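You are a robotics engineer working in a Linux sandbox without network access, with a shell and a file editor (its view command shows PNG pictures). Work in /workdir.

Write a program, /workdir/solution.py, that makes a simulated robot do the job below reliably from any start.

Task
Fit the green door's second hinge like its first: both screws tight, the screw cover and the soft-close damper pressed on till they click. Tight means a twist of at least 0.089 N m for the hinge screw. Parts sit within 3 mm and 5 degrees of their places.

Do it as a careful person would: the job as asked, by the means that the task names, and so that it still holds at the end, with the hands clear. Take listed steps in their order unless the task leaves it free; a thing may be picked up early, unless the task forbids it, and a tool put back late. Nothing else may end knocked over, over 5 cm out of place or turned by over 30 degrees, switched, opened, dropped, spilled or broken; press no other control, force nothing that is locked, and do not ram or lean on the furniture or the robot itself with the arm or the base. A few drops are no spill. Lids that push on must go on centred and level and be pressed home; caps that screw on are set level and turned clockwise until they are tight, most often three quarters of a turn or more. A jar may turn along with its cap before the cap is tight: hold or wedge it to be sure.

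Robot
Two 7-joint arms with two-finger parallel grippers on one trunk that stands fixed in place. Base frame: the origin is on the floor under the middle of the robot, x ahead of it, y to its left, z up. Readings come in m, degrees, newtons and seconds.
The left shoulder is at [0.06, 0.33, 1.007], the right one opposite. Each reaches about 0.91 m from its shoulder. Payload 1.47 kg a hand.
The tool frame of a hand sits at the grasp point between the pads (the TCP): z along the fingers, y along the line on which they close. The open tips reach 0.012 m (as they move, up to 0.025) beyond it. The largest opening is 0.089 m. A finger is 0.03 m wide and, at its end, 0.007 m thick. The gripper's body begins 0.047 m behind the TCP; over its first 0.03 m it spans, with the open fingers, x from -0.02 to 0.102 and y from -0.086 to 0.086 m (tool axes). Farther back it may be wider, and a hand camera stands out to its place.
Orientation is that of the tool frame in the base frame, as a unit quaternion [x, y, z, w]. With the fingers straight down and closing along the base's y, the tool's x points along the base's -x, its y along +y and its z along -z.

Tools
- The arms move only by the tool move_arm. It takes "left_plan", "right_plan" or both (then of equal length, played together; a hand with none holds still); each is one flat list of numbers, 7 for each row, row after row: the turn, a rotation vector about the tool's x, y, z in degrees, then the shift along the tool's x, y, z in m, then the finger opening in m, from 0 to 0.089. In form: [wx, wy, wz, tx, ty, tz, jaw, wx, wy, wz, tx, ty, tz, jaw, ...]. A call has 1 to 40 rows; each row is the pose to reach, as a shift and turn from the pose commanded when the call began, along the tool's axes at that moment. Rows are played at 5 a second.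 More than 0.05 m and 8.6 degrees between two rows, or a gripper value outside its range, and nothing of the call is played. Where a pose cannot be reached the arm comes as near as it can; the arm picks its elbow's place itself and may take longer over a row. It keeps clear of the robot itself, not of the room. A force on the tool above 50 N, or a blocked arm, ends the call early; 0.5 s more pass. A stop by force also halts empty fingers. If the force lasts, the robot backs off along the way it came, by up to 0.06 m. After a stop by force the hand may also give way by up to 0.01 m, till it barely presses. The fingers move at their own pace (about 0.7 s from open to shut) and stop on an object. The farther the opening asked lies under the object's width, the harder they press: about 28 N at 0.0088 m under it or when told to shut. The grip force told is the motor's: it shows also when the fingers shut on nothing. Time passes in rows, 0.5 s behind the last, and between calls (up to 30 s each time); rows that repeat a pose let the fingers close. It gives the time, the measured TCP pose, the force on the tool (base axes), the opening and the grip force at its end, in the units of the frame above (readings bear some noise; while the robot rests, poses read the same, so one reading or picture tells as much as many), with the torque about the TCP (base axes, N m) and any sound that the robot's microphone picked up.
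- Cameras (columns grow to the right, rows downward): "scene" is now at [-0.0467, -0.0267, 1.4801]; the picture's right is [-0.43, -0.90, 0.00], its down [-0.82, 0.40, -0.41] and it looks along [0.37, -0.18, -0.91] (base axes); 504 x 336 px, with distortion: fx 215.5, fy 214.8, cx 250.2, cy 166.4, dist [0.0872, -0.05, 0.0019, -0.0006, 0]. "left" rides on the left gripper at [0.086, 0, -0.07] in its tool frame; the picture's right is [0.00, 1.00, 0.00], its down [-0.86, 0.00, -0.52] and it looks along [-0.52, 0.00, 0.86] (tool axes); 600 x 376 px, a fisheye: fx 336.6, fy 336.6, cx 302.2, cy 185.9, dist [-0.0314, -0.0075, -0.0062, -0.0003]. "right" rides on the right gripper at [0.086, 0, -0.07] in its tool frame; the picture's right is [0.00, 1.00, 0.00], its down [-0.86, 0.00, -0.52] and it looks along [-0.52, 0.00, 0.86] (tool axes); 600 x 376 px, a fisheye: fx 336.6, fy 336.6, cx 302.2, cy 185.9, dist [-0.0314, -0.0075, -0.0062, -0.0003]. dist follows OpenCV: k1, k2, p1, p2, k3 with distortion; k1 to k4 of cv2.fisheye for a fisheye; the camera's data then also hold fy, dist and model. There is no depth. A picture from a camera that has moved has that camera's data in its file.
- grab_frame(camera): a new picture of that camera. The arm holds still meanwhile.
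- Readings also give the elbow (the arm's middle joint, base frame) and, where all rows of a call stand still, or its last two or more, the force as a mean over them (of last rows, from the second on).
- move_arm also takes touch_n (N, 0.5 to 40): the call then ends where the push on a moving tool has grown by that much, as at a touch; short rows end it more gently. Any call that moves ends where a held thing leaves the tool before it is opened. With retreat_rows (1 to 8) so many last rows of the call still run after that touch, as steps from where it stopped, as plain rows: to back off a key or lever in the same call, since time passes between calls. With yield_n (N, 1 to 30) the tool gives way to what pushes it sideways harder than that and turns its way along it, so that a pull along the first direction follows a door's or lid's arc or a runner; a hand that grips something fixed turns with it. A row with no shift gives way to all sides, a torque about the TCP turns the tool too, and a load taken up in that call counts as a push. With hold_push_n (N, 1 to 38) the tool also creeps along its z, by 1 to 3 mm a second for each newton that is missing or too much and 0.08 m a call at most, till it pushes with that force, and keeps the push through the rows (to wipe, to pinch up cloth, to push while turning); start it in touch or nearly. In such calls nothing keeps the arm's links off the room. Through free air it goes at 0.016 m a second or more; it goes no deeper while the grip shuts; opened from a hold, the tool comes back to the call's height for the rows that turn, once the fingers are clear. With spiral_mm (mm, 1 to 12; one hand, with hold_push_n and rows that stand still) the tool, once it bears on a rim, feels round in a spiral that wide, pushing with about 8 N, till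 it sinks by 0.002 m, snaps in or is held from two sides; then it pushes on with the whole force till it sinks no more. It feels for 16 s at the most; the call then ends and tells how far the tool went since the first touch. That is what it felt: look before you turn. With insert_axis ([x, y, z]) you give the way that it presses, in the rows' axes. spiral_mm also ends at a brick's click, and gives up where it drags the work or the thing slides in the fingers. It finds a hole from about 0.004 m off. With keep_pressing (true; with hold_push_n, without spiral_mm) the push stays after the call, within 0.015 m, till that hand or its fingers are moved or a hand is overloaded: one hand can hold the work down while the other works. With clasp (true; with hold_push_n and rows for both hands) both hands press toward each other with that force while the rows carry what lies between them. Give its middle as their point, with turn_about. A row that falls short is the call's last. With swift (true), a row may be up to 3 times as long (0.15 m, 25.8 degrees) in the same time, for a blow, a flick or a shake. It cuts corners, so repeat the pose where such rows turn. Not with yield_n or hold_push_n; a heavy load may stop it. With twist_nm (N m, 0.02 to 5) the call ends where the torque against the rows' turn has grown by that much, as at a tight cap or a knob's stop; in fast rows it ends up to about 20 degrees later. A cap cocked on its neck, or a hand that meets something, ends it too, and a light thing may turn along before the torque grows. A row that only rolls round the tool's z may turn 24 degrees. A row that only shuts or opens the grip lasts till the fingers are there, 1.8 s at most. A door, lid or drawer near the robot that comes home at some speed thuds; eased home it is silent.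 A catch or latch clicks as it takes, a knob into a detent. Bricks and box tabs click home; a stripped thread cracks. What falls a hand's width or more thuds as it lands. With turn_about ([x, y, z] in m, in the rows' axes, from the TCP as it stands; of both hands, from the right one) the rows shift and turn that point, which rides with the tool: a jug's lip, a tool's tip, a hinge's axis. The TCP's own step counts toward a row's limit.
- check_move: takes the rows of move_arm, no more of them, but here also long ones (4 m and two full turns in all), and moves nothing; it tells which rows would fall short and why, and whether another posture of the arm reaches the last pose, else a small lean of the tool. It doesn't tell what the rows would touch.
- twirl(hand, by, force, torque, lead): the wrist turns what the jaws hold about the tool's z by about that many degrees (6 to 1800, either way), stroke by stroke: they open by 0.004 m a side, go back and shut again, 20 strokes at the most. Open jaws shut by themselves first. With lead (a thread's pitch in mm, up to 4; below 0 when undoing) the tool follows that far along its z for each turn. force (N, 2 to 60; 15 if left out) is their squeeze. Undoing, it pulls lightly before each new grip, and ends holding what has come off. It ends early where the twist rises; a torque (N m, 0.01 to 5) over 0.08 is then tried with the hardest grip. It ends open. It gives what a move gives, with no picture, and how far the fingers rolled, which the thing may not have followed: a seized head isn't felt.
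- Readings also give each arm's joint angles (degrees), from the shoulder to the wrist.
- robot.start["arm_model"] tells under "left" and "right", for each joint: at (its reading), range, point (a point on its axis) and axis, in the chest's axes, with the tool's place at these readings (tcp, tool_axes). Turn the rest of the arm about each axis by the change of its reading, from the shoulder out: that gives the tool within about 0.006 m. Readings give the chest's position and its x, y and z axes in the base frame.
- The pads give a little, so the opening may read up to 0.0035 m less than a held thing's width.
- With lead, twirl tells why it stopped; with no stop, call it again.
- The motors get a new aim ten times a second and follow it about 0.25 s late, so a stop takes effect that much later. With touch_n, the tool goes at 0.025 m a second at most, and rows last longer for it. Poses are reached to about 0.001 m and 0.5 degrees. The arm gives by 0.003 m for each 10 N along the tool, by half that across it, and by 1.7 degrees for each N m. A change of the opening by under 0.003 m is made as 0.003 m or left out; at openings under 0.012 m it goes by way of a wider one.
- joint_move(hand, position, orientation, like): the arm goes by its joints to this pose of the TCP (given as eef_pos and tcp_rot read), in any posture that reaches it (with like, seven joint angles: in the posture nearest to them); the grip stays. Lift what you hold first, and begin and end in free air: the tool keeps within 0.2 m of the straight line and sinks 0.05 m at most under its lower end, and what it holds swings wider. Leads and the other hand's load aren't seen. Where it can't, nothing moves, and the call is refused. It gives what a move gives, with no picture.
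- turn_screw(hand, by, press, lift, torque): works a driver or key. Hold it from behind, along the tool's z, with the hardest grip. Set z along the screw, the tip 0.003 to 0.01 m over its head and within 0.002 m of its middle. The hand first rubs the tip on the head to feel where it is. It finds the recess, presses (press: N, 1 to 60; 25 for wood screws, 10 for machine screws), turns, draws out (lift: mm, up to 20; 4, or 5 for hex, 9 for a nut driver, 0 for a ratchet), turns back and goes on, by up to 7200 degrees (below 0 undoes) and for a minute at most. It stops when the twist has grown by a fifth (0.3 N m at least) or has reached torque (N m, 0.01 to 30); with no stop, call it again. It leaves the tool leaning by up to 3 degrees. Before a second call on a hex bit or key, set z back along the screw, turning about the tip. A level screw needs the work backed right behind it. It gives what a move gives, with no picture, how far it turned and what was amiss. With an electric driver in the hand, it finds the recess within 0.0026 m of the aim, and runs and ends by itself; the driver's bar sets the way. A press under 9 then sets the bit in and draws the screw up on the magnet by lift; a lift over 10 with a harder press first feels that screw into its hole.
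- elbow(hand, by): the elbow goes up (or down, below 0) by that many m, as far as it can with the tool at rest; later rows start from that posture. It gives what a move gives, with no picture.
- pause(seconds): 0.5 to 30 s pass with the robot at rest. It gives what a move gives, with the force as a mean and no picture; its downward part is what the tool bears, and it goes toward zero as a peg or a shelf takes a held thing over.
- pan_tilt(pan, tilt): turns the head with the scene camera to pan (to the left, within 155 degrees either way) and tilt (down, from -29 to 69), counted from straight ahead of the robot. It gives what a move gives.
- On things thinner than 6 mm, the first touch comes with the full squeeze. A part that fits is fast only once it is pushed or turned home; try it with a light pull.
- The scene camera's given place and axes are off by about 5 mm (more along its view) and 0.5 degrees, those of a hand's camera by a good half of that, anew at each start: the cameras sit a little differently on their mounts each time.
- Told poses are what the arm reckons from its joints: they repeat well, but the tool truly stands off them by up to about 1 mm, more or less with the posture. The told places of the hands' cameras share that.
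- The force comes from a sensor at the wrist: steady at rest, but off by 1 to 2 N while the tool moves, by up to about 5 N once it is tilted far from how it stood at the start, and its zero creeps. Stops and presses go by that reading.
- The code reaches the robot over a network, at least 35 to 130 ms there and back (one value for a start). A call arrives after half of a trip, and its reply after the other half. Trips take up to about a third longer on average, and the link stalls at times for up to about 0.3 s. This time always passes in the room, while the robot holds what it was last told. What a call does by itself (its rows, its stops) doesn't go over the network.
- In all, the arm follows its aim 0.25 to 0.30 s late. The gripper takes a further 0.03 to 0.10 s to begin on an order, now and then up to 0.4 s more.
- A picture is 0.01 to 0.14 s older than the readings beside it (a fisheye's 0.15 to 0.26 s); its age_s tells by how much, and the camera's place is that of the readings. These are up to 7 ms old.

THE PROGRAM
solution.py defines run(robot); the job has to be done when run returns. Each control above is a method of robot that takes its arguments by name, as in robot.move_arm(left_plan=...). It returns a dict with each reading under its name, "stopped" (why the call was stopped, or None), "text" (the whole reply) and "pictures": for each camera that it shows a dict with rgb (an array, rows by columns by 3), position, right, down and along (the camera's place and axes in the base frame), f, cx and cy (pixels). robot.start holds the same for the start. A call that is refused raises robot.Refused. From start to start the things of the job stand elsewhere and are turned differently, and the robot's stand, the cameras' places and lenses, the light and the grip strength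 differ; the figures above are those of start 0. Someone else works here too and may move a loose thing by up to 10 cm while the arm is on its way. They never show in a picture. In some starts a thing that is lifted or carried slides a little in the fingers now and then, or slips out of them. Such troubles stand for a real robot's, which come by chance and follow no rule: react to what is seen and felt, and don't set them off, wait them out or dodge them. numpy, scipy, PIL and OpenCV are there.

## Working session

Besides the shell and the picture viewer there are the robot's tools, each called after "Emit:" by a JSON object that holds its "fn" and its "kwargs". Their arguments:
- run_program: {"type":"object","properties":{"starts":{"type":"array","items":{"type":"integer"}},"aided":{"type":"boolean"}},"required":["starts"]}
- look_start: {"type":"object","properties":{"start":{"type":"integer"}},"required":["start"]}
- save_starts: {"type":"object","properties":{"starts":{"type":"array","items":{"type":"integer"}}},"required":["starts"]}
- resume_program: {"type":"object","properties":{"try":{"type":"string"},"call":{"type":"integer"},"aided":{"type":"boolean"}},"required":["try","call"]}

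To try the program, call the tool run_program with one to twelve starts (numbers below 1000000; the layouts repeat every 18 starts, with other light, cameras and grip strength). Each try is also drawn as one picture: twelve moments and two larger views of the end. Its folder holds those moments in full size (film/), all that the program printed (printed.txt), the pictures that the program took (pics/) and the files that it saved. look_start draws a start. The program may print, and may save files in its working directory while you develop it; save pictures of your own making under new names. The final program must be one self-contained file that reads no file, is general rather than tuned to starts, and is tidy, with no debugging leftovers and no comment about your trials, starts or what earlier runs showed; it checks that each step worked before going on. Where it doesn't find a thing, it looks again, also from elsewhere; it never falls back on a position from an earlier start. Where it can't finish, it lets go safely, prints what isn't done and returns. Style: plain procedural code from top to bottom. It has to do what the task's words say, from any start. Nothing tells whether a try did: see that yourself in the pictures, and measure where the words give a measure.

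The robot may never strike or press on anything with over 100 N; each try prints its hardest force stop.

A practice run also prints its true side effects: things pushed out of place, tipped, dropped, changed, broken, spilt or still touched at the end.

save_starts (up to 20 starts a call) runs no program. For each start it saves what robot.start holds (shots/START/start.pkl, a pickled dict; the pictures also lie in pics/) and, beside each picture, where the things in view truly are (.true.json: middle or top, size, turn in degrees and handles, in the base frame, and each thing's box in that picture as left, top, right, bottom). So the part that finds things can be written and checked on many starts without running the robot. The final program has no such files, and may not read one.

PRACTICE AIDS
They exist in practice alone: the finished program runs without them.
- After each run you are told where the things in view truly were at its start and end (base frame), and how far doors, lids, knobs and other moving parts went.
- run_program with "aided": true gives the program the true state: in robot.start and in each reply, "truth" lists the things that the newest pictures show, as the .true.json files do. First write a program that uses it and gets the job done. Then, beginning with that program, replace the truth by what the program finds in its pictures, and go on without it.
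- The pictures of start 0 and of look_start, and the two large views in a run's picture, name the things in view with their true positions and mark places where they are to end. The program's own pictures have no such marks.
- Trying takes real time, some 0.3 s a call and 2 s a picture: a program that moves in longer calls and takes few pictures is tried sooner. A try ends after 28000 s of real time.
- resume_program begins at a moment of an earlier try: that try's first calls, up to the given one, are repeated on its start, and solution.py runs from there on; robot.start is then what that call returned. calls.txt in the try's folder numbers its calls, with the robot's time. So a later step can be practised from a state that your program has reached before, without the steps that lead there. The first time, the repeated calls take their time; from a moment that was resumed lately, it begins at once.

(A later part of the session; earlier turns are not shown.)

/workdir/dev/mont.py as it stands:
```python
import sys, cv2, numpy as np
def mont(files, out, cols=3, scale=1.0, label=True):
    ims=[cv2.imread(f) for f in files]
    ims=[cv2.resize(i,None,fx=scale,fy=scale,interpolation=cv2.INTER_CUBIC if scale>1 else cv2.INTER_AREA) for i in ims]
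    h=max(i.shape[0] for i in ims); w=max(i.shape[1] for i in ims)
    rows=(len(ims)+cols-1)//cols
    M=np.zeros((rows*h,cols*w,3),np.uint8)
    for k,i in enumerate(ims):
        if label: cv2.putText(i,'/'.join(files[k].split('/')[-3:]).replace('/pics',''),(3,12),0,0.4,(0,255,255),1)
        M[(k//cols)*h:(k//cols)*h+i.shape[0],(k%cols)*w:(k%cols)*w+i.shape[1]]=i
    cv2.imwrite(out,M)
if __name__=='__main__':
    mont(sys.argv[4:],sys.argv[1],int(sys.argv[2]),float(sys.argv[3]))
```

View /workdir/view/a.png

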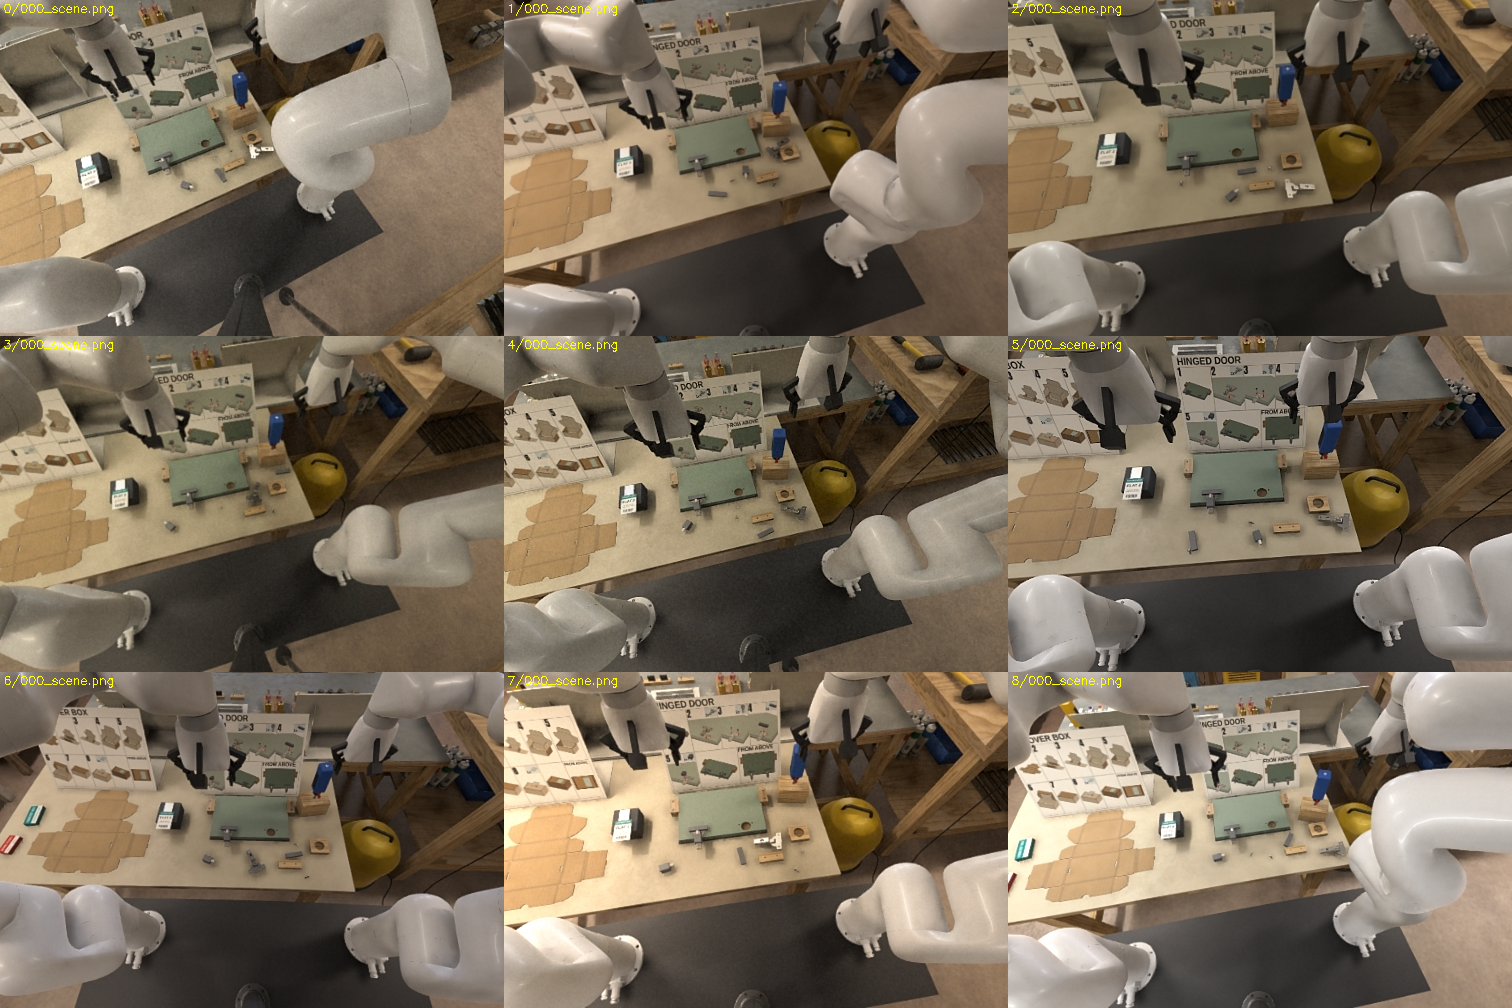

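View /workdir/view/b.png

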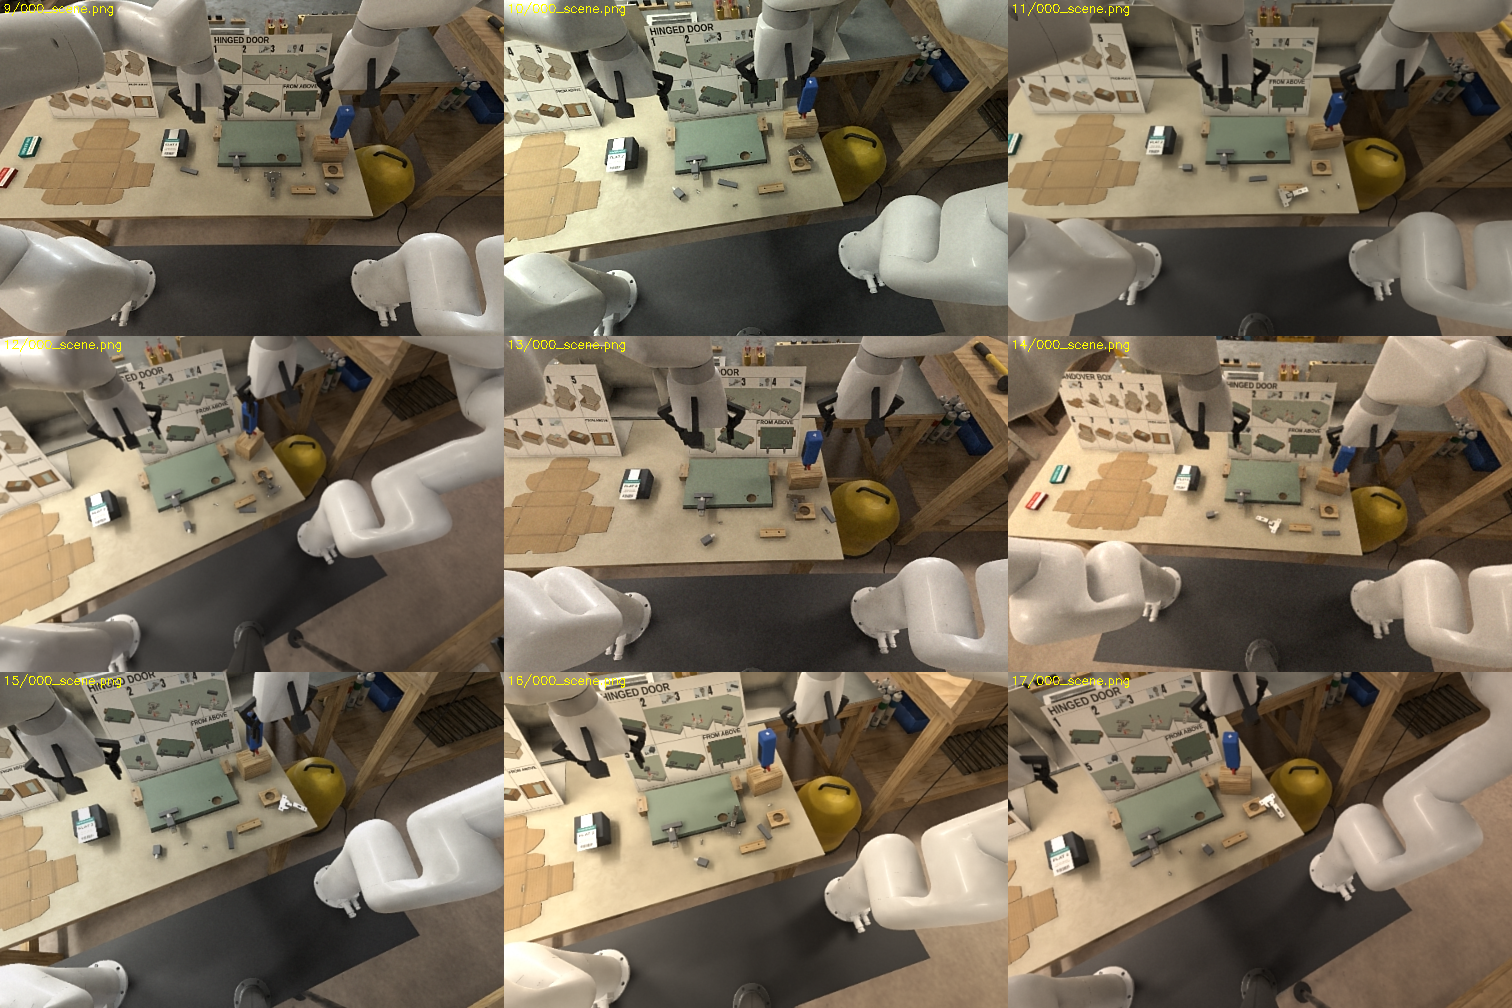

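```bash
cd /workdir; cat > dev/base.py <<'E'
import numpy as np, cv2, json, pickle
from scipy.spatial.transform import Rotation as Rot

def pose(r, hand):
    return np.array(r[hand+'_eef_pos'],float), Rot.from_quat(r[hand+'_tcp_rot']).as_matrix()

def down(yaw=0.0, pitch=0.0, roll=0.0):
    R0=np.diag([-1.0,1.0,-1.0])
    return Rot.from_euler('z',yaw,degrees=True).as_matrix()@R0@Rot.from_euler('yx',[pitch,roll],degrees=True).as_matrix()

class S: pass
def init(robot):
    S.r=robot.start; S.robot=robot
    S.jaw={h:min(0.089,robot.start[h+'_gripper_width']) for h in('left','right')}
    S.cmd={h:pose(robot.start,h) for h in('left','right')}

def rows_to(hand,p,R,jaw,step=0.04,ang=8.0,hold=0):
    p0,R0=S.cmd[hand]
    d=R0.T@(np.asarray(p)-p0); w=Rot.from_matrix(R0.T@R).as_rotvec(degrees=True)
    n=int(max(1,np.ceil(np.linalg.norm(d)/step),np.ceil(np.linalg.norm(w)/ang)))
    rows=[[*(w*k/n),*(d*k/n),jaw] for k in range(1,n+1)]
    rows+= [rows[-1]]*hold
    return rows

def go(hand,p,R,jaw=None,step=0.04,ang=8.0,hold=1,**kw):
    if jaw is None: jaw=S.jaw[hand]
    S.jaw[hand]=jaw
    rows=rows_to(hand,p,R,jaw,step,ang,hold)
    r=S.robot.move_arm(**{hand+'_plan':[float(v) for row in rows for v in row]},**kw)
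    S.r=r
    pm,Rm=pose(r,hand)
    err=np.linalg.norm(pm-p)
    if r['stopped'] or err>0.004: S.cmd[hand]=(pm,Rm)
    else: S.cmd[hand]=(np.array(p,float),R)
    print('go',hand,np.round(p,4),'err',np.round((pm-p)*1000,1),np.round(Rot.from_matrix(R.T@Rm).as_rotvec(degrees=True),2),r['stopped'],r[hand+'_force'],r[hand+'_gripper_width'],'pics',list(r.get('pictures',{})))
    return r
E
cat > dev/ex1.py <<'E'
def run(robot):
    init(robot)
    r=go('left',[0.35,0.35,1.05],down(0))
    print(r['text'])
    def shot(h='right'):
        r=robot.grab_frame(camera=h); return r
    go('right',[0.40,-0.2,1.08],down(0))
    go('right',[0.42,-0.02,1.0],down(0,-30)); r=shot(); print(r['text'])
    for y in(0.08,-0.12):
        go('right',[0.56,y,0.98],down(0,-30)); shot()
        go('right',[0.54,y,0.88],down(0,-30)); shot()
    go('right',[0.42,-0.05,0.95],down(0,0)); shot()
    go('right',[0.36,-0.05,0.95],down(0,25)); shot()
    go('right',[0.39,0.06,0.83],down(0,0)); shot()
    go('right',[0.35,0.06,0.83],down(0,25)); shot()
    go('right',[0.39,0.06,0.83],down(60,0)); shot()
    go('right',[0.39,0.06,0.83],down(-60,0)); shot()
    go('right',[0.39,-0.09,0.82],down(0,0)); shot()
    go('right',[0.28,0.06,0.80],down(0,0)); shot()
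    go('right',[0.28,0.06,0.80],down(60,0)); shot()
    go('right',[0.28,-0.07,0.80],down(0,0)); shot()
    go('right',[0.29,-0.14,0.80],down(0,0)); shot()
    go('right',[0.30,-0.24,0.82],down(0,0)); shot()
    go('right',[0.30,-0.24,0.82],down(70,0)); shot()
    go('right',[0.30,-0.24,0.82],down(-70,0)); shot()
    go('right',[0.30,-0.2,0.95],down(0,0)); shot()
    shot('scene')
E
cat dev/base.py dev/ex1.py > solution.py
```

```text
(no output)
```

Emit:
{"fn": "run_program", "kwargs": {"starts": [0], "aided": true}}

```text
start 0: the program ran to its end; ended at 45 s after 43 calls; force stops 0; side effects: none; picture: runs/002_start0/film.png
truly, at the start (base frame, m): loose cup hinge middle [0.297, -0.238, 0.752], turned -15.0 degrees; hinge screw middle [0.351, -0.068, 0.743], turned -113.0 degrees; hinge screw middle [0.357, -0.134, 0.743], turned -34.0 degrees; hinge screw cover middle [0.274, -0.059, 0.745], turned 12.0 degrees; soft-close damper middle [0.282, 0.062, 0.751], turned 137.0 degrees; electric cross screwdriver middle [0.469, -0.235, 0.899], turned -91.0 degrees; way bar (green end pushed in: it drives in; red: o middle [0.464, -0.235, 0.848], slid to 0.005 (shut -0.005, open 0.005); electric cross screwdriver shaft middle [0.47, -0.235, 0.795], turned to 0.0 degrees (shut 0.0, open 360.0); tool block middle [0.47, -0.235, 0.775], turned -91.0 degrees; hinge leaflet middle [0.709, -0.015, 0.873], turned -90.0 degrees; handover label middle [0.433, 0.335, 0.8], turned -90.0 degrees; label feeder middle [0.473, 0.335, 0.77], turned -90.0 degrees
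truly, at the end (base frame, m): loose cup hinge middle [0.297, -0.238, 0.752], turned -15.0 degrees; hinge screw middle [0.351, -0.068, 0.743], turned -113.0 degrees; hinge screw middle [0.357, -0.134, 0.743], turned -34.0 degrees; hinge screw cover middle [0.274, -0.059, 0.745], turned 12.0 degrees; soft-close damper middle [0.282, 0.062, 0.751], turned 137.0 degrees; electric cross screwdriver middle [0.469, -0.235, 0.899], turned -91.0 degrees; way bar (green end pushed in: it drives in; red: o middle [0.464, -0.235, 0.848], slid to 0.005 (shut -0.005, open 0.005); electric cross screwdriver shaft middle [0.47, -0.235, 0.795], turned to 0.0 degrees (shut 0.0, open 360.0); handover label middle [0.433, 0.335, 0.8], turned -90.0 degrees; tool block middle [0.47, -0.235, 0.775], turned -91.0 degrees; label feeder middle [0.473, 0.335, 0.77], turned -90.0 degrees; handover box right inner wall middle [0.357, 0.432, 0.741], turned to -0.0 degrees (shut 90.0, open 0.0); handover box right wall top middle [0.357, 0.464, 0.741], turned to -0.0 degrees (shut 90.0, open 0.0); handover box right outer wall middle [0.357, 0.497, 0.741], turned to -0.0 degrees (shut 90.0, open 0.0); handover box right front ear middle [0.277, 0.508, 0.741], turned to -0.0 degrees (shut 90.0, open 0.0); handover box right back ear middle [0.437, 0.508, 0.741], turned to 0.0 degrees (shut 90.0, open 0.0)
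truly, parts that move: way bar (green end pushed in: it drives in; red: o slides from -5 (shut) to 5 (open) mm: 5 at the start, 5 to 5 on the way, 5 at the end; electric cross screwdriver shaft turns from 0 (shut) to 360 (open) degrees: 0 at the start, 0 to 0 on the way, 0 at the end; handover box right inner wall turns from 90 (shut) to 0 (open) degrees: -0 at the start, -0 to -0 on the way, -0 at the end; handover box right wall top turns from 90 (shut) to 0 (open) degrees: -0 at the start, -0 to -0 on the way, -0 at the end; handover box right outer wall turns from 90 (shut) to 0 (open) degrees: -0 at the start, -0 to -0 on the way, -0 at the end; handover box right front ear turns from 90 (shut) to 0 (open) degrees: -0 at the start, -0 to -0 on the way, -0 at the end; handover box right back ear turns from 90 (shut) to 0 (open) degrees: 0 at the start, 0 to 0 on the way, 0 at the end
]
right_elbow: [0.057, -0.185, 1.267]
left joints allow a turn about the tool's z of: [80.0, -360.0]
chest position: [-0.0, -0.0001, 1.007]
chest axes: [[1.0, 0.0001, 0.0], [-0.0001, 1.0, 0.0], [0.0, 0.0, 1.0]]
head pan, tilt: [-25.8, 65.6]
go right [ 0.4  -0.2   1.08] err [0.2 0.5 0. ] [ 0.   -0.11  0.  ] None [0.0, 0.0, 0.1] 0.0887 pics []
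go right [ 0.42 -0.02  1.  ] err [ -1.5 -17.7   7.9] [ 0.22  3.04 -0.06] None [-0.1, 0.1, -0.2] 0.0887 pics []
taken
go right [0.56 0.08 0.98] err [-90.8 -75.2  18. ] [-0.08  2.34  0.14] None [0.4, 0.1, 0.3] 0.0887 pics []
go right [0.54 0.08 0.88] err [-70.7 -74.4 115.9] [-0.2   1.87 -0.3 ] None [-0.1, 0.3, 0.0] 0.0887 pics []
go right [ 0.56 -0.12  0.98] err [-0.2 -0.8 -0.1] [0.01 0.09 0.47] None [-0.4, 0.2, 0.1] 0.0887 pics []
go right [ 0.54 -0.12  0.88] err [ 0.  -0.4 -0.2] [0.01 0.09 0.47] None [-0.1, 0.1, -0.2] 0.0887 pics []
go right [ 0.42 -0.05  0.95] err [ 0.3  0.  -0.3] [0.11 0.   0.23] None [0.0, -0.3, -0.2] 0.0887 pics []
go right [ 0.36 -0.05  0.95] err [ 0.6  0.4 -0.1] [ 0.06 -0.04  0.25] None [-0.2, 0.2, -0.4] 0.0887 pics []
go right [0.39 0.06 0.83] err [-13.2 -44.5  47.3] [ 0.57 10.44 -0.34] None [-0.3, -0.2, 0.3] 0.0887 pics []
go right [0.35 0.06 0.83] err [ 26.3 -44.1  46.5] [  0.39 -14.67  -0.15] None [-0.3, -0.1, -0.1] 0.0887 pics []
go right [0.39 0.06 0.83] err [-0.5 -0.2  0.2] [-0.53  0.23 -0.  ] None [0.1, 0.0, 0.0] 0.0887 pics []
go right [0.39 0.06 0.83] err [-0.7  0.4 -0.3] [ -0.19   0.39 -68.02] None [0.4, 0.2, -0.2] 0.0887 pics []
go right [ 0.39 -0.09  0.82] err [138.9  94.   -1. ] [ -0.24   0.24 -68.24] None [-0.1, -0.1, -0.3] 0.0887 pics []
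go right [0.28 0.06 0.8 ] err [45.7 -9.1  3.8] [  0.     0.   -12.52] None [-0.1, 0.0, -0.2] 0.0887 pics []
go right [0.28 0.06 0.8 ] err [ 0.2 -0.8 -0.2] [-0.21  0.14 -0.  ] None [0.1, 0.0, -0.3] 0.0887 pics []
go right [ 0.28 -0.07  0.8 ] err [ 0.3 11.9  0.2] [-0.23 -0.11 -5.62] None [0.1, 0.1, 0.2] 0.0887 pics []
go right [ 0.29 -0.14  0.8 ] err [ 0.   0.1 -0.1] [0.11 0.34 0.  ] None [0.1, 0.2, -0.1] 0.0887 pics []
go right [ 0.3  -0.24  0.82] err [-0.3 -0.6 -0.6] [0.11 0.34 0.  ] None [0.0, -0.2, -0.1] 0.0887 pics []
go right [ 0.3  -0.24  0.82] err [ 0.1  0.5 -0.4] [-0.2   0.28  0.11] None [0.0, -0.1, -0.3] 0.0887 pics []
go right [ 0.3  -0.24  0.82] err [ 0.4  0.  -0.1] [  0.33   0.06 -52.86] None [0.0, 0.0, -0.1] 0.0887 pics []
go right [ 0.3  -0.2   0.95] err [-31.4 -15.2  -0.5] [  0.     0.24 -53.13] None [-0.1, 0.2, -0.2] 0.0887 pics []
```

```bash
cd /workdir; ls runs/002_start0 runs/002_start0/pics; cat runs/002_start0/calls.txt | cut -c1-200 | head -20; head -40 runs/002_start0/printed.txt; python3 dev/mont.py view/a.png 3 1 $(ls runs/002_start0/pics/*right.png | head -9);  python3 dev/mont.py view/b.png 3 1 $(ls runs/002_start0/pics/*right.png | tail -n +10)
```

```text
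runs/002_start0:
calls.txt
film
film.png
pics
printed.txt
solution.py

runs/002_start0/pics:
000_left.json
000_left.png
000_right.json
000_right.png
000_scene.json
000_scene.png
005_right.json
005_right.png
007_right.json
007_right.png
009_right.json
009_right.png
011_right.json
011_right.png
014_right.json
014_right.png
016_right.json
016_right.png
018_right.json
018_right.png
021_right.json
021_right.png
023_right.json
023_right.png
025_right.json
025_right.png
028_right.json
028_right.png
030_right.json
030_right.png
033_right.json
033_right.png
035_right.json
035_right.png
037_right.json
037_right.png
040_right.json
040_right.png
042_right.json
042_right.png
044_right.json
044_right.png
047_right.json
047_right.png
049_right.json
049_right.png
050_scene.json
050_scene.png
1 2.4 s move_arm
2 4.0 s move_arm
3 6.3 s move_arm
4 6.4 s grab_frame
5 7.4 s move_arm
6 7.5 s grab_frame
7 8.4 s move_arm
8 8.5 s grab_frame
9 10.1 s move_arm
10 10.2 s grab_frame
11 11.7 s move_arm
12 11.9 s grab_frame
13 13.5 s move_arm
14 13.6 s grab_frame
15 15.2 s move_arm
16 15.3 s grab_frame
17 16.8 s move_arm
18 16.9 s grab_frame
19 17.7 s move_arm
20 17.9 s grab_frame
go left [0.35 0.35 1.05] err [-0.1 -0.1  0.2] [0.11 0.   0.  ] None [-0.1, -0.1, 0.0] 0.0887 pics []
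t: 2.4
left_eef_pos: [0.3499, 0.3499, 1.0502]
left_tcp_rot: [0.0, 1.0, -0.001, 0.0]
left_force: [-0.1, -0.1, 0.0]
left_wrist_torque: [0.02, -0.01, 0.0]
left_gripper_width: 0.0887
left_grip_force: 0.1
left_joint angles: [15.8, -38.7, -14.2, 135.8, -8.8, 82.2, -174.2]
left_elbow: [-0.0748, 0.3811, 1.267]
right_eef_pos: [0.454, -0.3371, 1.0501]
right_tcp_rot: [0.0, 1.0, 0.0, 0.0]
right_force: [-0.3, 0.2, -0.1]
right_wrist_torque: [-0.04, -0.04, -0.01]
right_gripper_width: 0.0887
right_grip_force: 0.0
right_joint angles: [-71.6, -34.1, 54.4, 118.7, 27.3, 83.6, 154.2]
right_elbow: [0.057, -0.185, 1.267]
left joints allow a turn about the tool's z of: [80.0, -360.0]
chest position: [-0.0, -0.0001, 1.007]
chest axes: [[1.0, 0.0001, 0.0], [-0.0001, 1.0, 0.0], [0.0, 0.0, 1.0]]
head pan, tilt: [-25.8, 65.6]
go right [ 0.4  -0.2   1.08] err [0.2 0.5 0. ] [ 0.   -0.11  0.  ] None [0.0, 0.0, 0.1] 0.0887 pics []
go right [ 0.42 -0.02  1.  ] err [ -1.5 -17.7   7.9] [ 0.22  3.04 -0.06] None [-0.1, 0.1, -0.2] 0.0887 pics []
taken
go right [0.56 0.08 0.98] err [-90.8 -75.2  18. ] [-0.08  2.34  0.14] None [0.4, 0.1, 0.3] 0.0887 pics []
go right [0.54 0.08 0.88] err [-70.7 -74.4 115.9] [-0.2   1.87 -0.3 ] None [-0.1, 0.3, 0.0] 0.0887 pics []
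go right [ 0.56 -0.12  0.98] err [-0.2 -0.8 -0.1] [0.01 0.09 0.47] None [-0.4, 0.2, 0.1] 0.0887 pics []
go right [ 0.54 -0.12  0.88] err [ 0.  -0.4 -0.2] [0.01 0.09 0.47] None [-0.1, 0.1, -0.2] 0.0887 pics []
go right [ 0.42 -0.05  0.95] err [ 0.3  0.  -0.3] [0.11 0.   0.23] None [0.0, -0.3, -0.2] 0.0887 pics []
go right [ 0.36 -0.05  0.95] err [ 0.6  0.4 -0.1] [ 0.06 -0.04  0.25] None [-0.2, 0.2, -0.4] 0.0887 pics []
go right [0.39 0.06 0.83] err [-13.2 -44.5  47.3] [ 0.57 10.44 -0.34] None [-0.3, -0.2, 0.3] 0.0887 pics []
go right [0.35 0.06 0.83] err [ 26.3 -44.1  46.5] [  0.39 -14.67  -0.15] None [-0.3, -0.1, -0.1] 0.0887 pics []
go right [0.39 0.06 0.83] err [-0.5 -0.2  0.2] [-0.53  0.23 -0.  ] None [0.1, 0.0, 0.0] 0.0887 pics []
go right [0.39 0.06 0.83] err [-0.7  0.4 -0.3] [ -0.19   0.39 -68.02] None [0.4, 0.2, -0.2] 0.0887 pics []
go right [ 0.39 -0.09  0.82] err [138.9  94.   -1. ] [ -0.24   0.24 -68.24] None [-0.1, -0.1, -0.3] 0.0887 pics []
go right [0.28 0.06 0.8 ] err [45.7 -9.1  3.8] [  0.     0.   -12.52] None [-0.1, 0.0, -0.2] 0.0887 pics []
go right [0.28 0.06 0.8 ] err [ 0.2 -0.8 -0.2] [-0.21  0.14 -0.  ] None [0.1, 0.0, -0.3] 0.0887 pics []
go right [ 0.28 -0.07  0.8 ] err [ 0.3 11.9  0.2] [-0.23 -0.11 -5.62] None [0.1, 0.1, 0.2] 0.0887 pics []
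go right [ 0.29 -0.14  0.8 ] err [ 0.   0.1 -0.1] [0.11 0.34 0.  ] None [0.1, 0.2, -0.1] 0.0887 pics []
```

View /workdir/view/a.png

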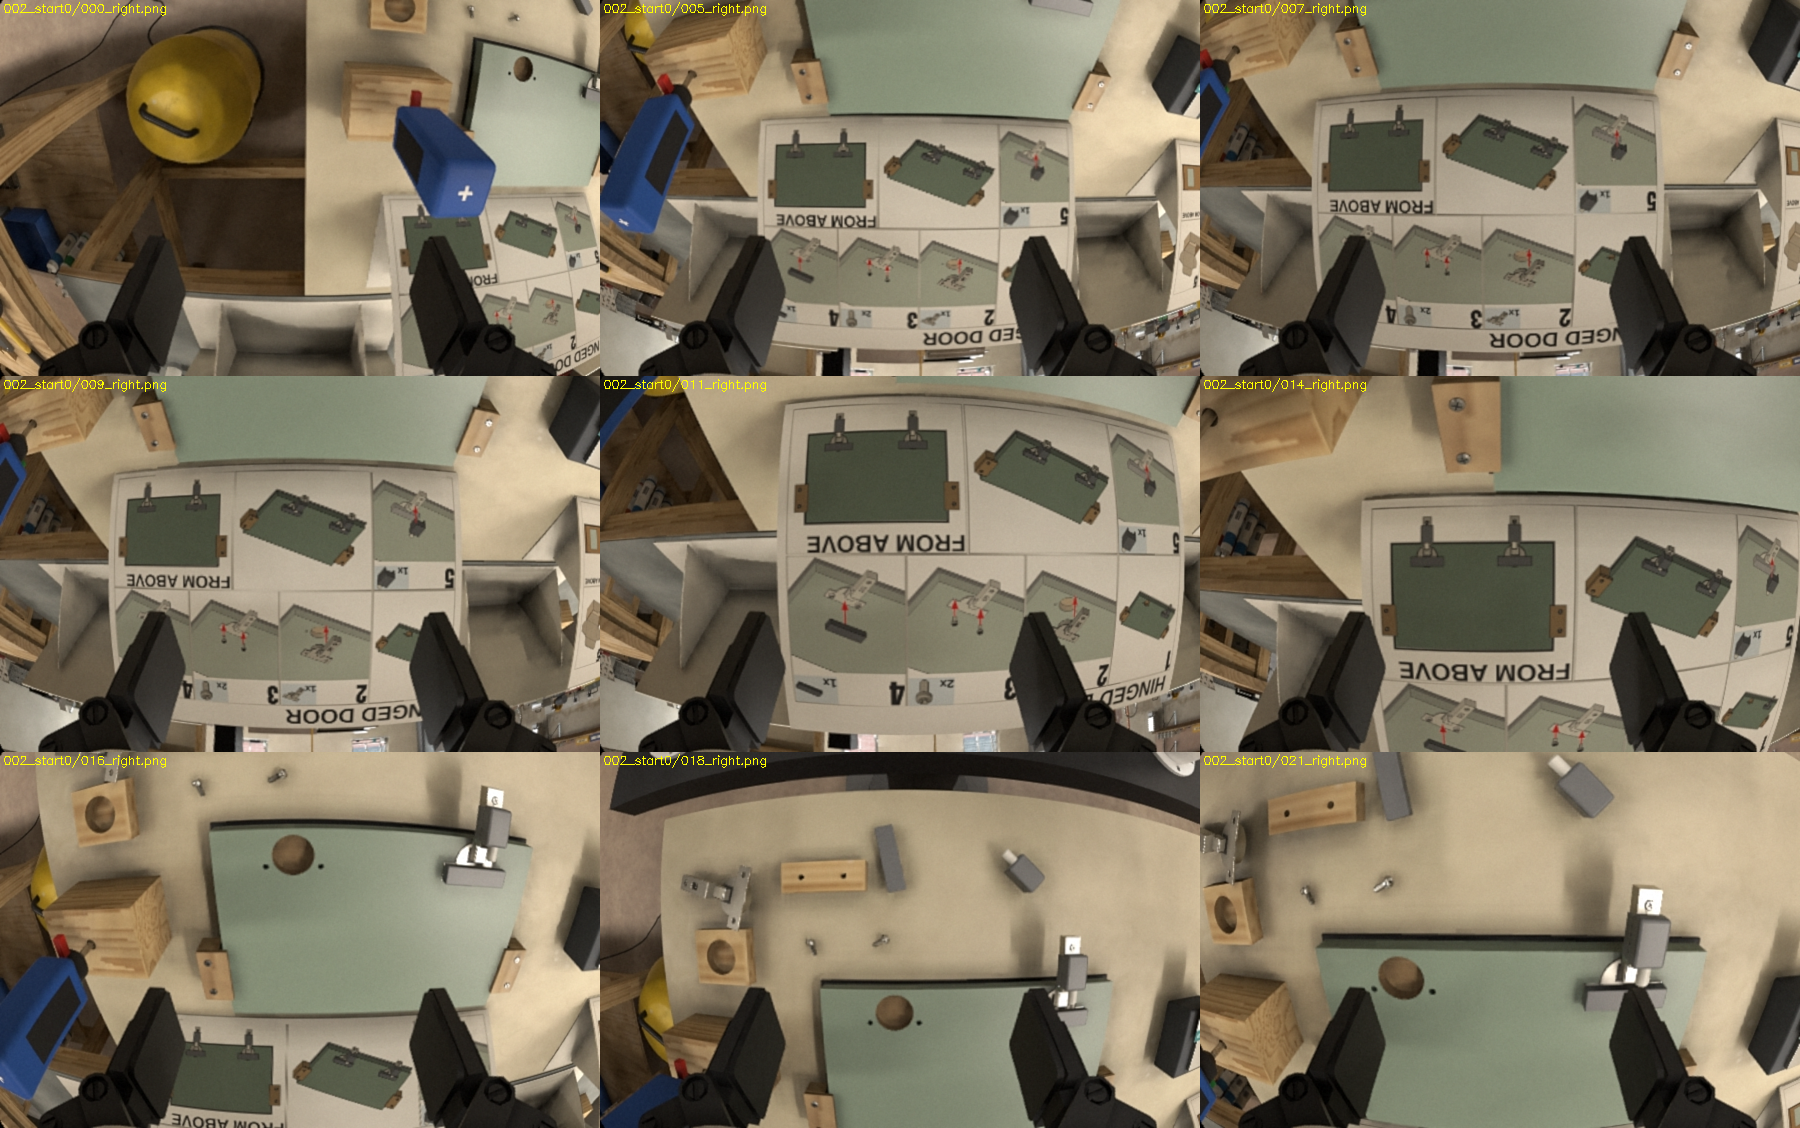

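View /workdir/view/b.png

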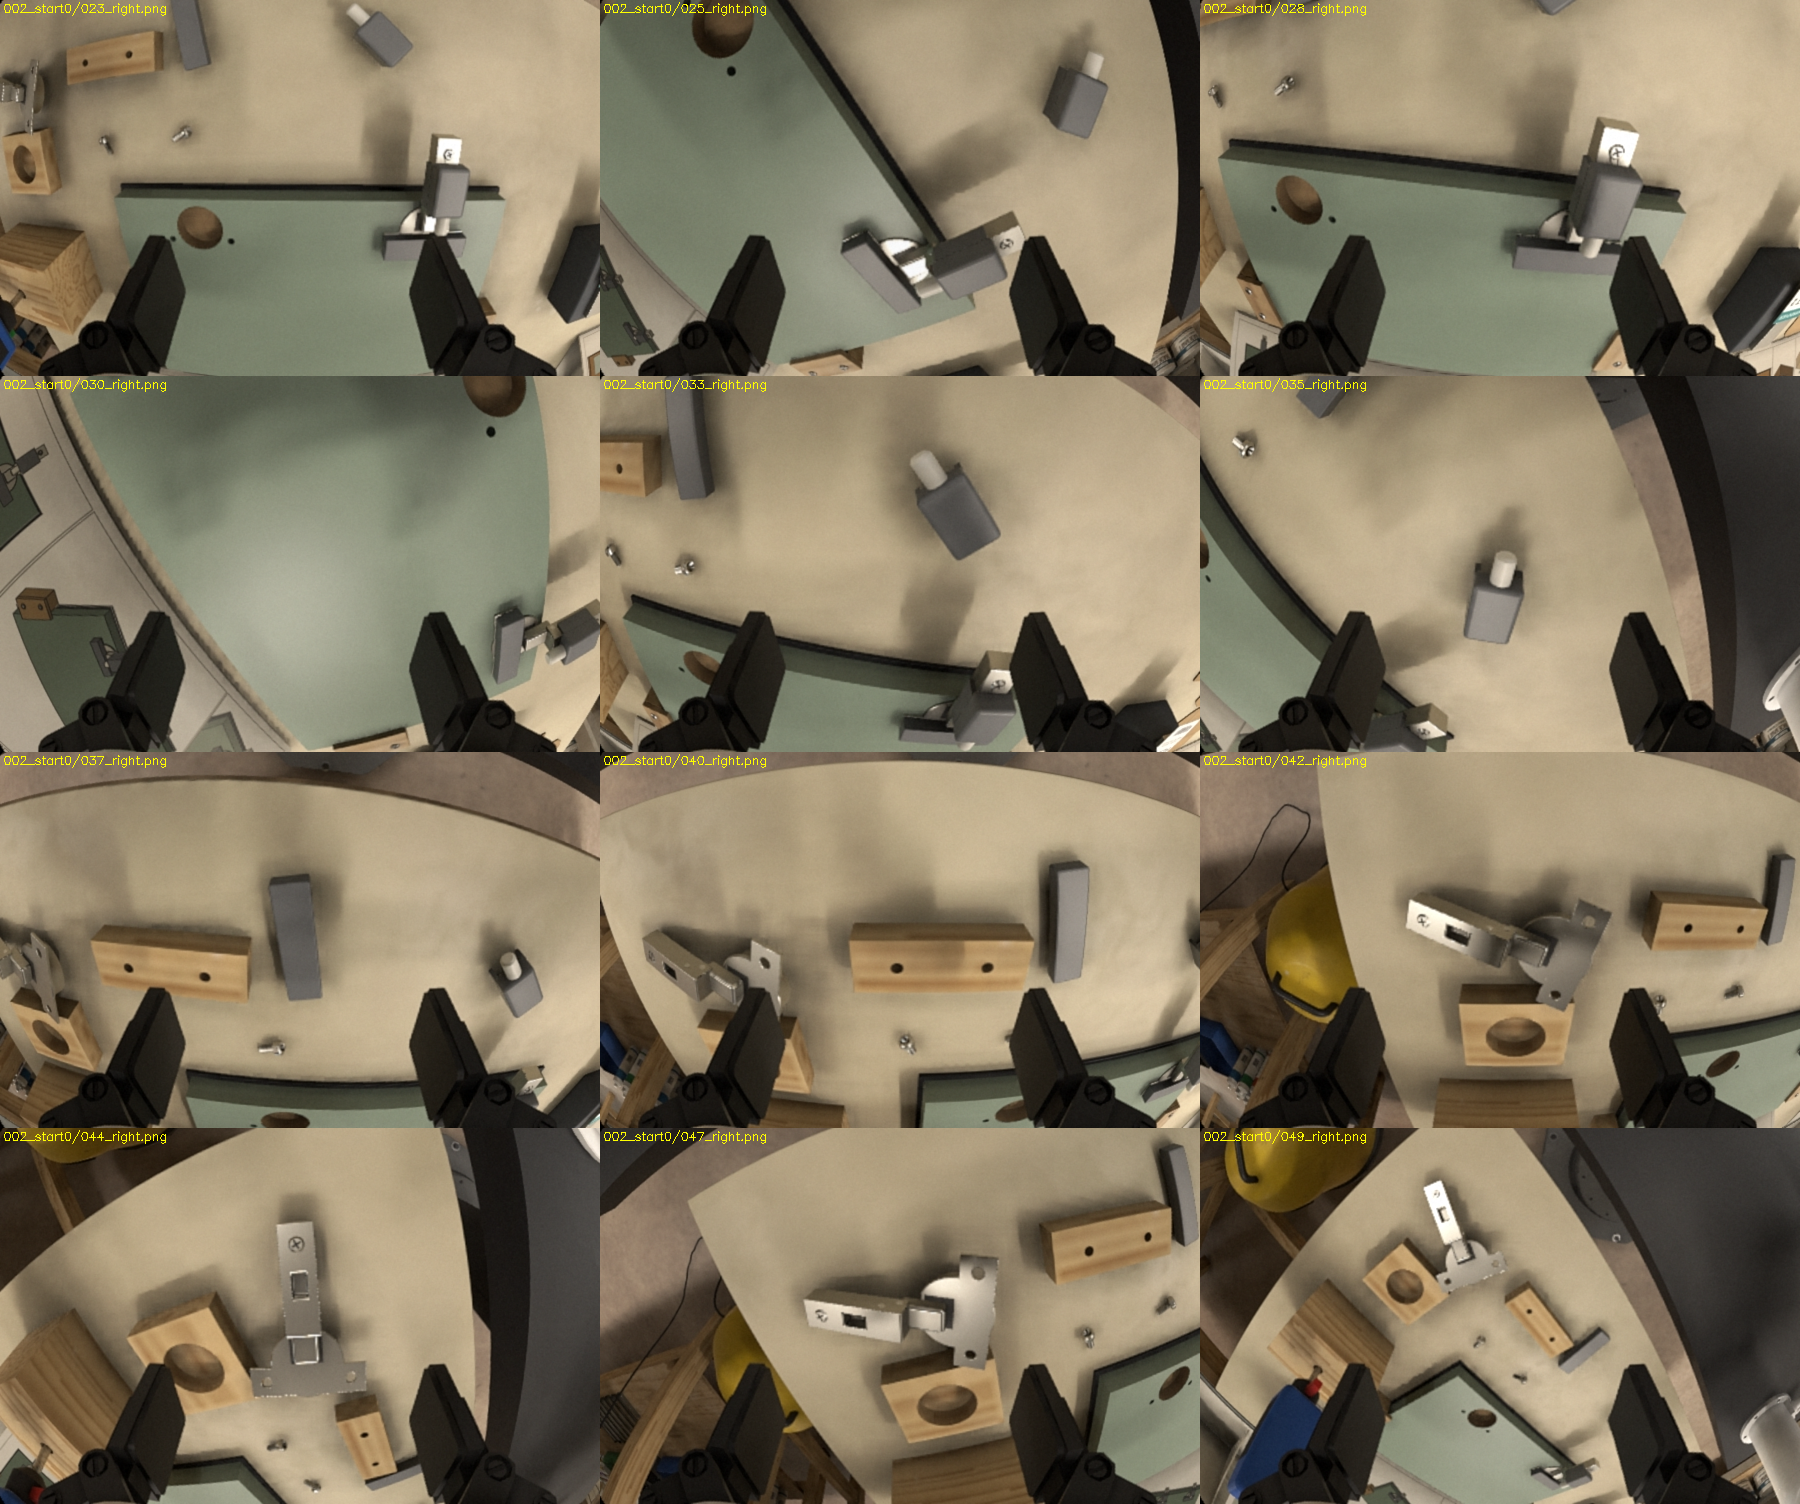

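```bash
cd /workdir; cat > dev/crop.py <<'E'
import sys, cv2, numpy as np
# usage: out cols size  file:x,y,w[,h][,rot] ...
out,cols,size=sys.argv[1],int(sys.argv[2]),int(sys.argv[3])
T=[]
for a in sys.argv[4:]:
    f,s=a.split(':'); v=[float(x) for x in s.split(',')]
    x,y,w=v[:3]; h=v[3] if len(v)>3 else w; rot=v[4] if len(v)>4 else 0
    im=cv2.imread(f); k=size/w
    M=cv2.getRotationMatrix2D((x,y),rot,k); M[:,2]+=np.array([size/2-x,h*k/2-y])
    t=cv2.warpAffine(im,M,(size,int(h*k)),flags=cv2.INTER_CUBIC)
    cv2.putText(t,f.split('/')[-1],(3,12),0,0.4,(0,255,255),1)
    T.append(t)
H=max(t.shape[0] for t in T); rows=(len(T)+cols-1)//cols
M=np.zeros((rows*H,cols*size,3),np.uint8)
for k,t in enumerate(T): M[(k//cols)*H:(k//cols)*H+t.shape[0],(k%cols)*size:(k%cols+1)*size]=t
cv2.imwrite(out,M)
E
P=runs/002_start0/pics; python3 dev/crop.py view/a.png 3 480 $P/011_right.png:370,240,260,200,180 $P/011_right.png:250,240,150,115,180 $P/011_right.png:530,90,150,115,180 $P/030_right.png:540,260,130,100 $P/025_right.png:330,260,200,150 $P/028_right.png:390,195,220,165 $P/044_right.png:305,185,200,150,90 $P/047_right.png:300,180,220,165 $P/035_right.png:295,220,140,105
```

```text
(no output)
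```

View /workdir/view/a.png

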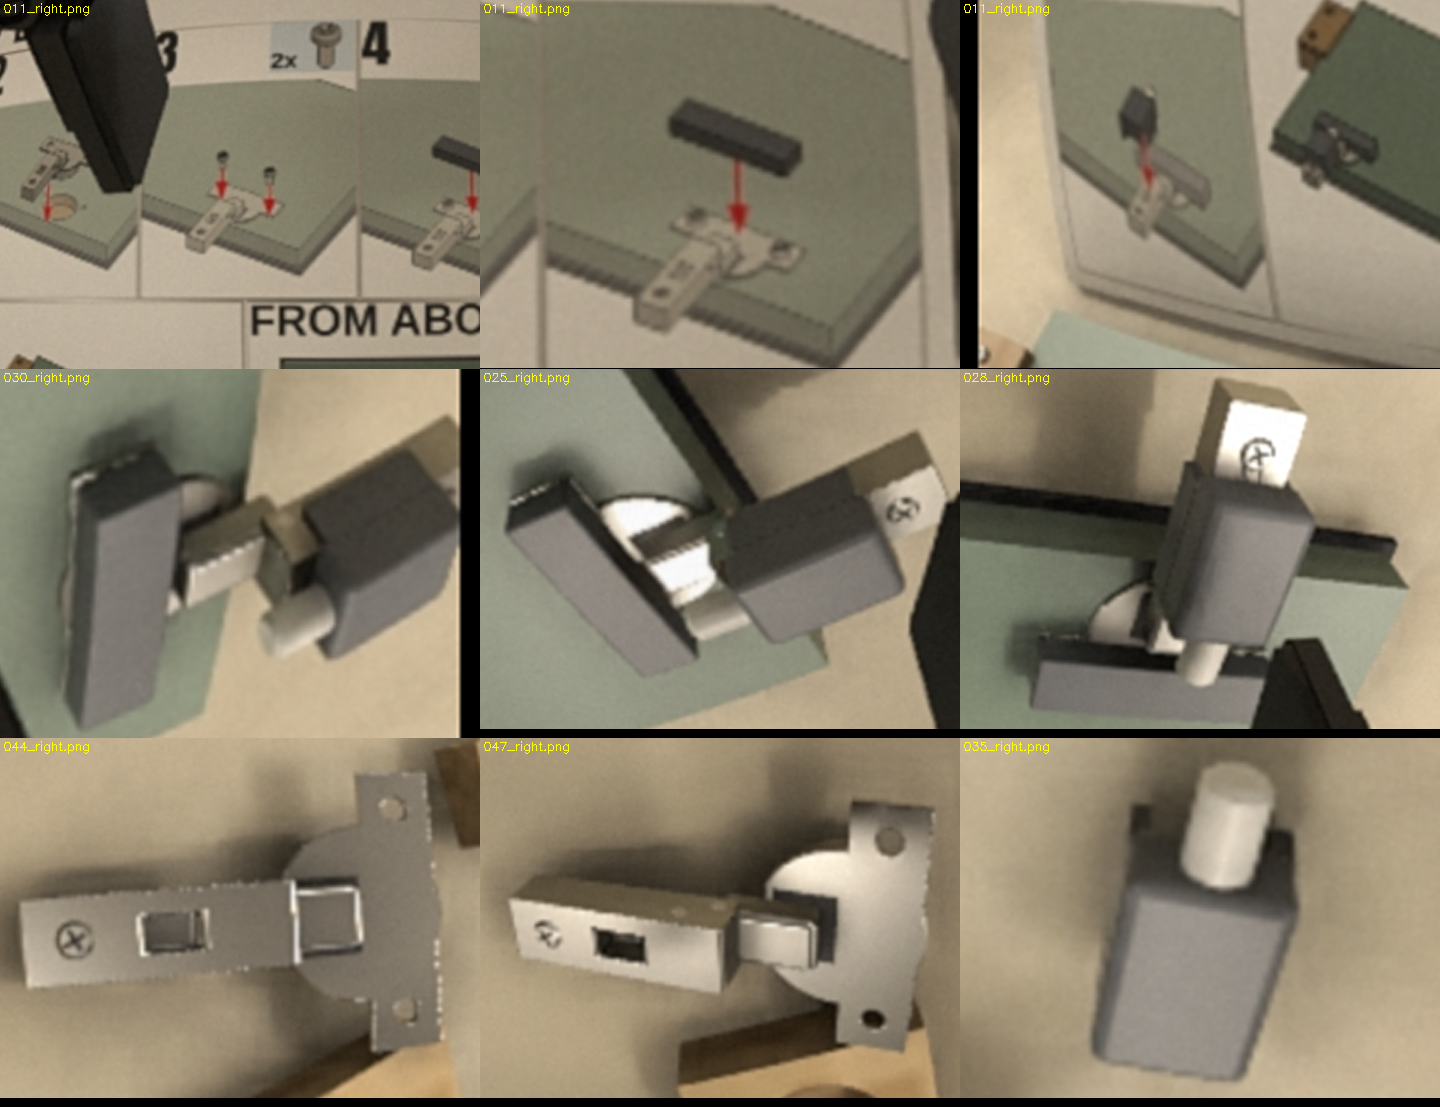

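```bash
cd /workdir; python3 - <<'E'
import pickle,numpy as np,cv2
from scipy.spatial.transform import Rotation as Rot
np.set_printoptions(precision=4,suppress=True,linewidth=200)
T=[]
for s in range(18):
    st=pickle.load(open(f'shots/{s}/start.pkl','rb'))
    for h in ['right']:
        p=np.array(st[h+'_eef_pos']);R=Rot.from_quat(st[h+'_tcp_rot']).as_matrix();c=st['pictures'][h]
        print(s,h,R.T@(c['position']-p),R.T@c['along'],R.T@c['right'],c['f'],c['fy'],c['cx'],c['cy'],c['dist'],st[h+'_joint angles'])
    T.append(cv2.resize(st['pictures']['left']['rgb'][215:315,110:210,::-1],None,fx=2.5,fy=2.5,interpolation=cv2.INTER_CUBIC))
cv2.imwrite('view/a.png',np.vstack([np.hstack(T[i:i+6]) for i in (0,6,12)]))
E
```

```text
0 right [ 0.0851  0.0002 -0.0701] [-0.5174 -0.0003  0.8557] [-0.0004  1.      0.0001] 336.6 336.6 302.2 185.9 [-0.0314 -0.0075 -0.0062 -0.0003] [-71.6, -34.1, 54.4, 118.7, 27.3, 83.6, 154.2]
1 right [ 0.0855 -0.0004 -0.07  ] [-0.5169 -0.0008  0.856 ] [-0.0006  1.      0.0005] 336.6 336.6 302.2 185.9 [-0.0314 -0.0075 -0.0062 -0.0003] [-59.2, -16.3, 40.1, 108.8, 10.5, 84.0, 158.6]
2 right [ 0.0854  0.0008 -0.0701] [-0.5173  0.0005  0.8558] [-0.0007  1.     -0.001 ] 336.6 336.6 302.2 185.9 [-0.0314 -0.0075 -0.0062 -0.0003] [78.3, -34.9, -44.9, 121.2, -23.9, 85.5, -139.0]
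3 right [ 0.0857  0.0007 -0.0701] [-0.517 -0.003  0.856] [-0.0007  1.      0.0031] 336.6 336.6 302.2 185.9 [-0.0314 -0.0075 -0.0062 -0.0003] [63.7, -37.2, -50.4, 125.1, -28.1, 81.9, -155.9]
4 right [ 0.0855  0.     -0.0703] [-0.5166  0.0002  0.8562] [-0.0005  1.     -0.0006] 336.6 336.6 302.2 185.9 [-0.0314 -0.0075 -0.0062 -0.0003] [87.0, -45.7, -50.8, 114.5, -33.9, 97.0, -138.1]
5 right [ 0.087  -0.0008 -0.0699] [-0.5155  0.0005  0.8569] [0.0015 1.     0.0004] 336.6 336.6 302.2 185.9 [-0.0314 -0.0075 -0.0062 -0.0003] [84.0, -25.9, -49.4, 116.6, -19.7, 81.4, -139.2]
6 right [ 0.0862 -0.0011 -0.0699] [-0.5195 -0.0002  0.8544] [-0.0013  1.     -0.0005] 336.6 336.6 302.2 185.9 [-0.0314 -0.0075 -0.0062 -0.0003] [77.8, -18.7, -64.3, 118.9, -17.9, 70.3, -159.2]
7 right [ 0.086   0.0006 -0.07  ] [-0.5164  0.002   0.8564] [ 0.0007  1.     -0.002 ] 336.6 336.6 302.2 185.9 [-0.0314 -0.0075 -0.0062 -0.0003] [75.9, -40.2, -42.5, 122.4, -25.8, 89.6, -138.9]
8 right [ 0.0868 -0.0003 -0.0702] [-0.517  -0.0005  0.856 ] [0.0004 1.     0.0009] 336.6 336.6 302.2 185.9 [-0.0314 -0.0075 -0.0062 -0.0003] [-78.0, -22.8, 51.6, 120.3, 18.3, 75.0, 146.5]
9 right [ 0.0874 -0.0005 -0.0699] [-0.5163 -0.0007  0.8564] [0.0006 1.     0.0011] 336.6 336.6 302.2 185.9 [-0.0314 -0.0075 -0.0062 -0.0003] [78.7, -33.5, -44.3, 117.4, -22.6, 88.1, -139.5]
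10 right [ 0.0876 -0.0002 -0.0701] [-0.5171  0.0021  0.856 ] [ 0.0005  1.     -0.0022] 336.6 336.6 302.2 185.9 [-0.0314 -0.0075 -0.0062 -0.0003] [59.8, -22.6, -21.2, 117.1, -8.0, 84.1, -139.0]
11 right [ 0.0853 -0.0005 -0.07  ] [-0.5164 -0.0015  0.8564] [-0.0005  1.      0.0013] 336.6 336.6 302.2 185.9 [-0.0314 -0.0075 -0.0062 -0.0003] [73.0, -45.2, -41.0, 126.2, -27.7, 90.8, -139.0]
12 right [ 0.087   0.0005 -0.07  ] [-0.516   0.001   0.8565] [ 0.0011  1.     -0.0005] 336.6 336.6 302.2 185.9 [-0.0314 -0.0075 -0.0062 -0.0003] [71.3, -48.2, -39.4, 126.6, -28.4, 93.7, -139.4]
13 right [ 0.0869  0.0001 -0.07  ] [-0.5174 -0.0001  0.8558] [0.002  1.     0.0014] 336.6 336.6 302.2 185.9 [-0.0314 -0.0075 -0.0062 -0.0003] [77.4, -37.2, -43.7, 120.8, -24.6, 88.0, -139.0]
14 right [ 0.0861 -0.0008 -0.07  ] [-0.5161 -0.0002  0.8565] [0.001  1.     0.0008] 336.6 336.6 302.2 185.9 [-0.0314 -0.0075 -0.0062 -0.0003] [77.8, -36.0, -47.1, 127.8, -26.0, 79.6, -138.2]
15 right [ 0.086 -0.001 -0.07 ] [-0.5167  0.001   0.8562] [ 0.001   1.     -0.0005] 336.6 336.6 302.2 185.9 [-0.0314 -0.0075 -0.0062 -0.0003] [73.2, -43.2, -41.7, 126.4, -27.1, 88.8, -139.2]
16 right [ 0.0864 -0.0008 -0.0697] [-0.5155  0.0003  0.8569] [-0.0002  1.     -0.0005] 336.6 336.6 302.2 185.9 [-0.0314 -0.0075 -0.0062 -0.0003] [69.9, -33.6, -56.0, 125.8, -28.2, 76.4, -153.9]
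17 right [ 0.0872 -0.0002 -0.0697] [-0.5176 -0.0013  0.8556] [-0.0004  1.      0.0013] 336.6 336.6 302.2 185.9 [-0.0314 -0.0075 -0.0062 -0.0003] [79.7, -32.9, -46.0, 120.5, -23.2, 84.1, -138.9]
```

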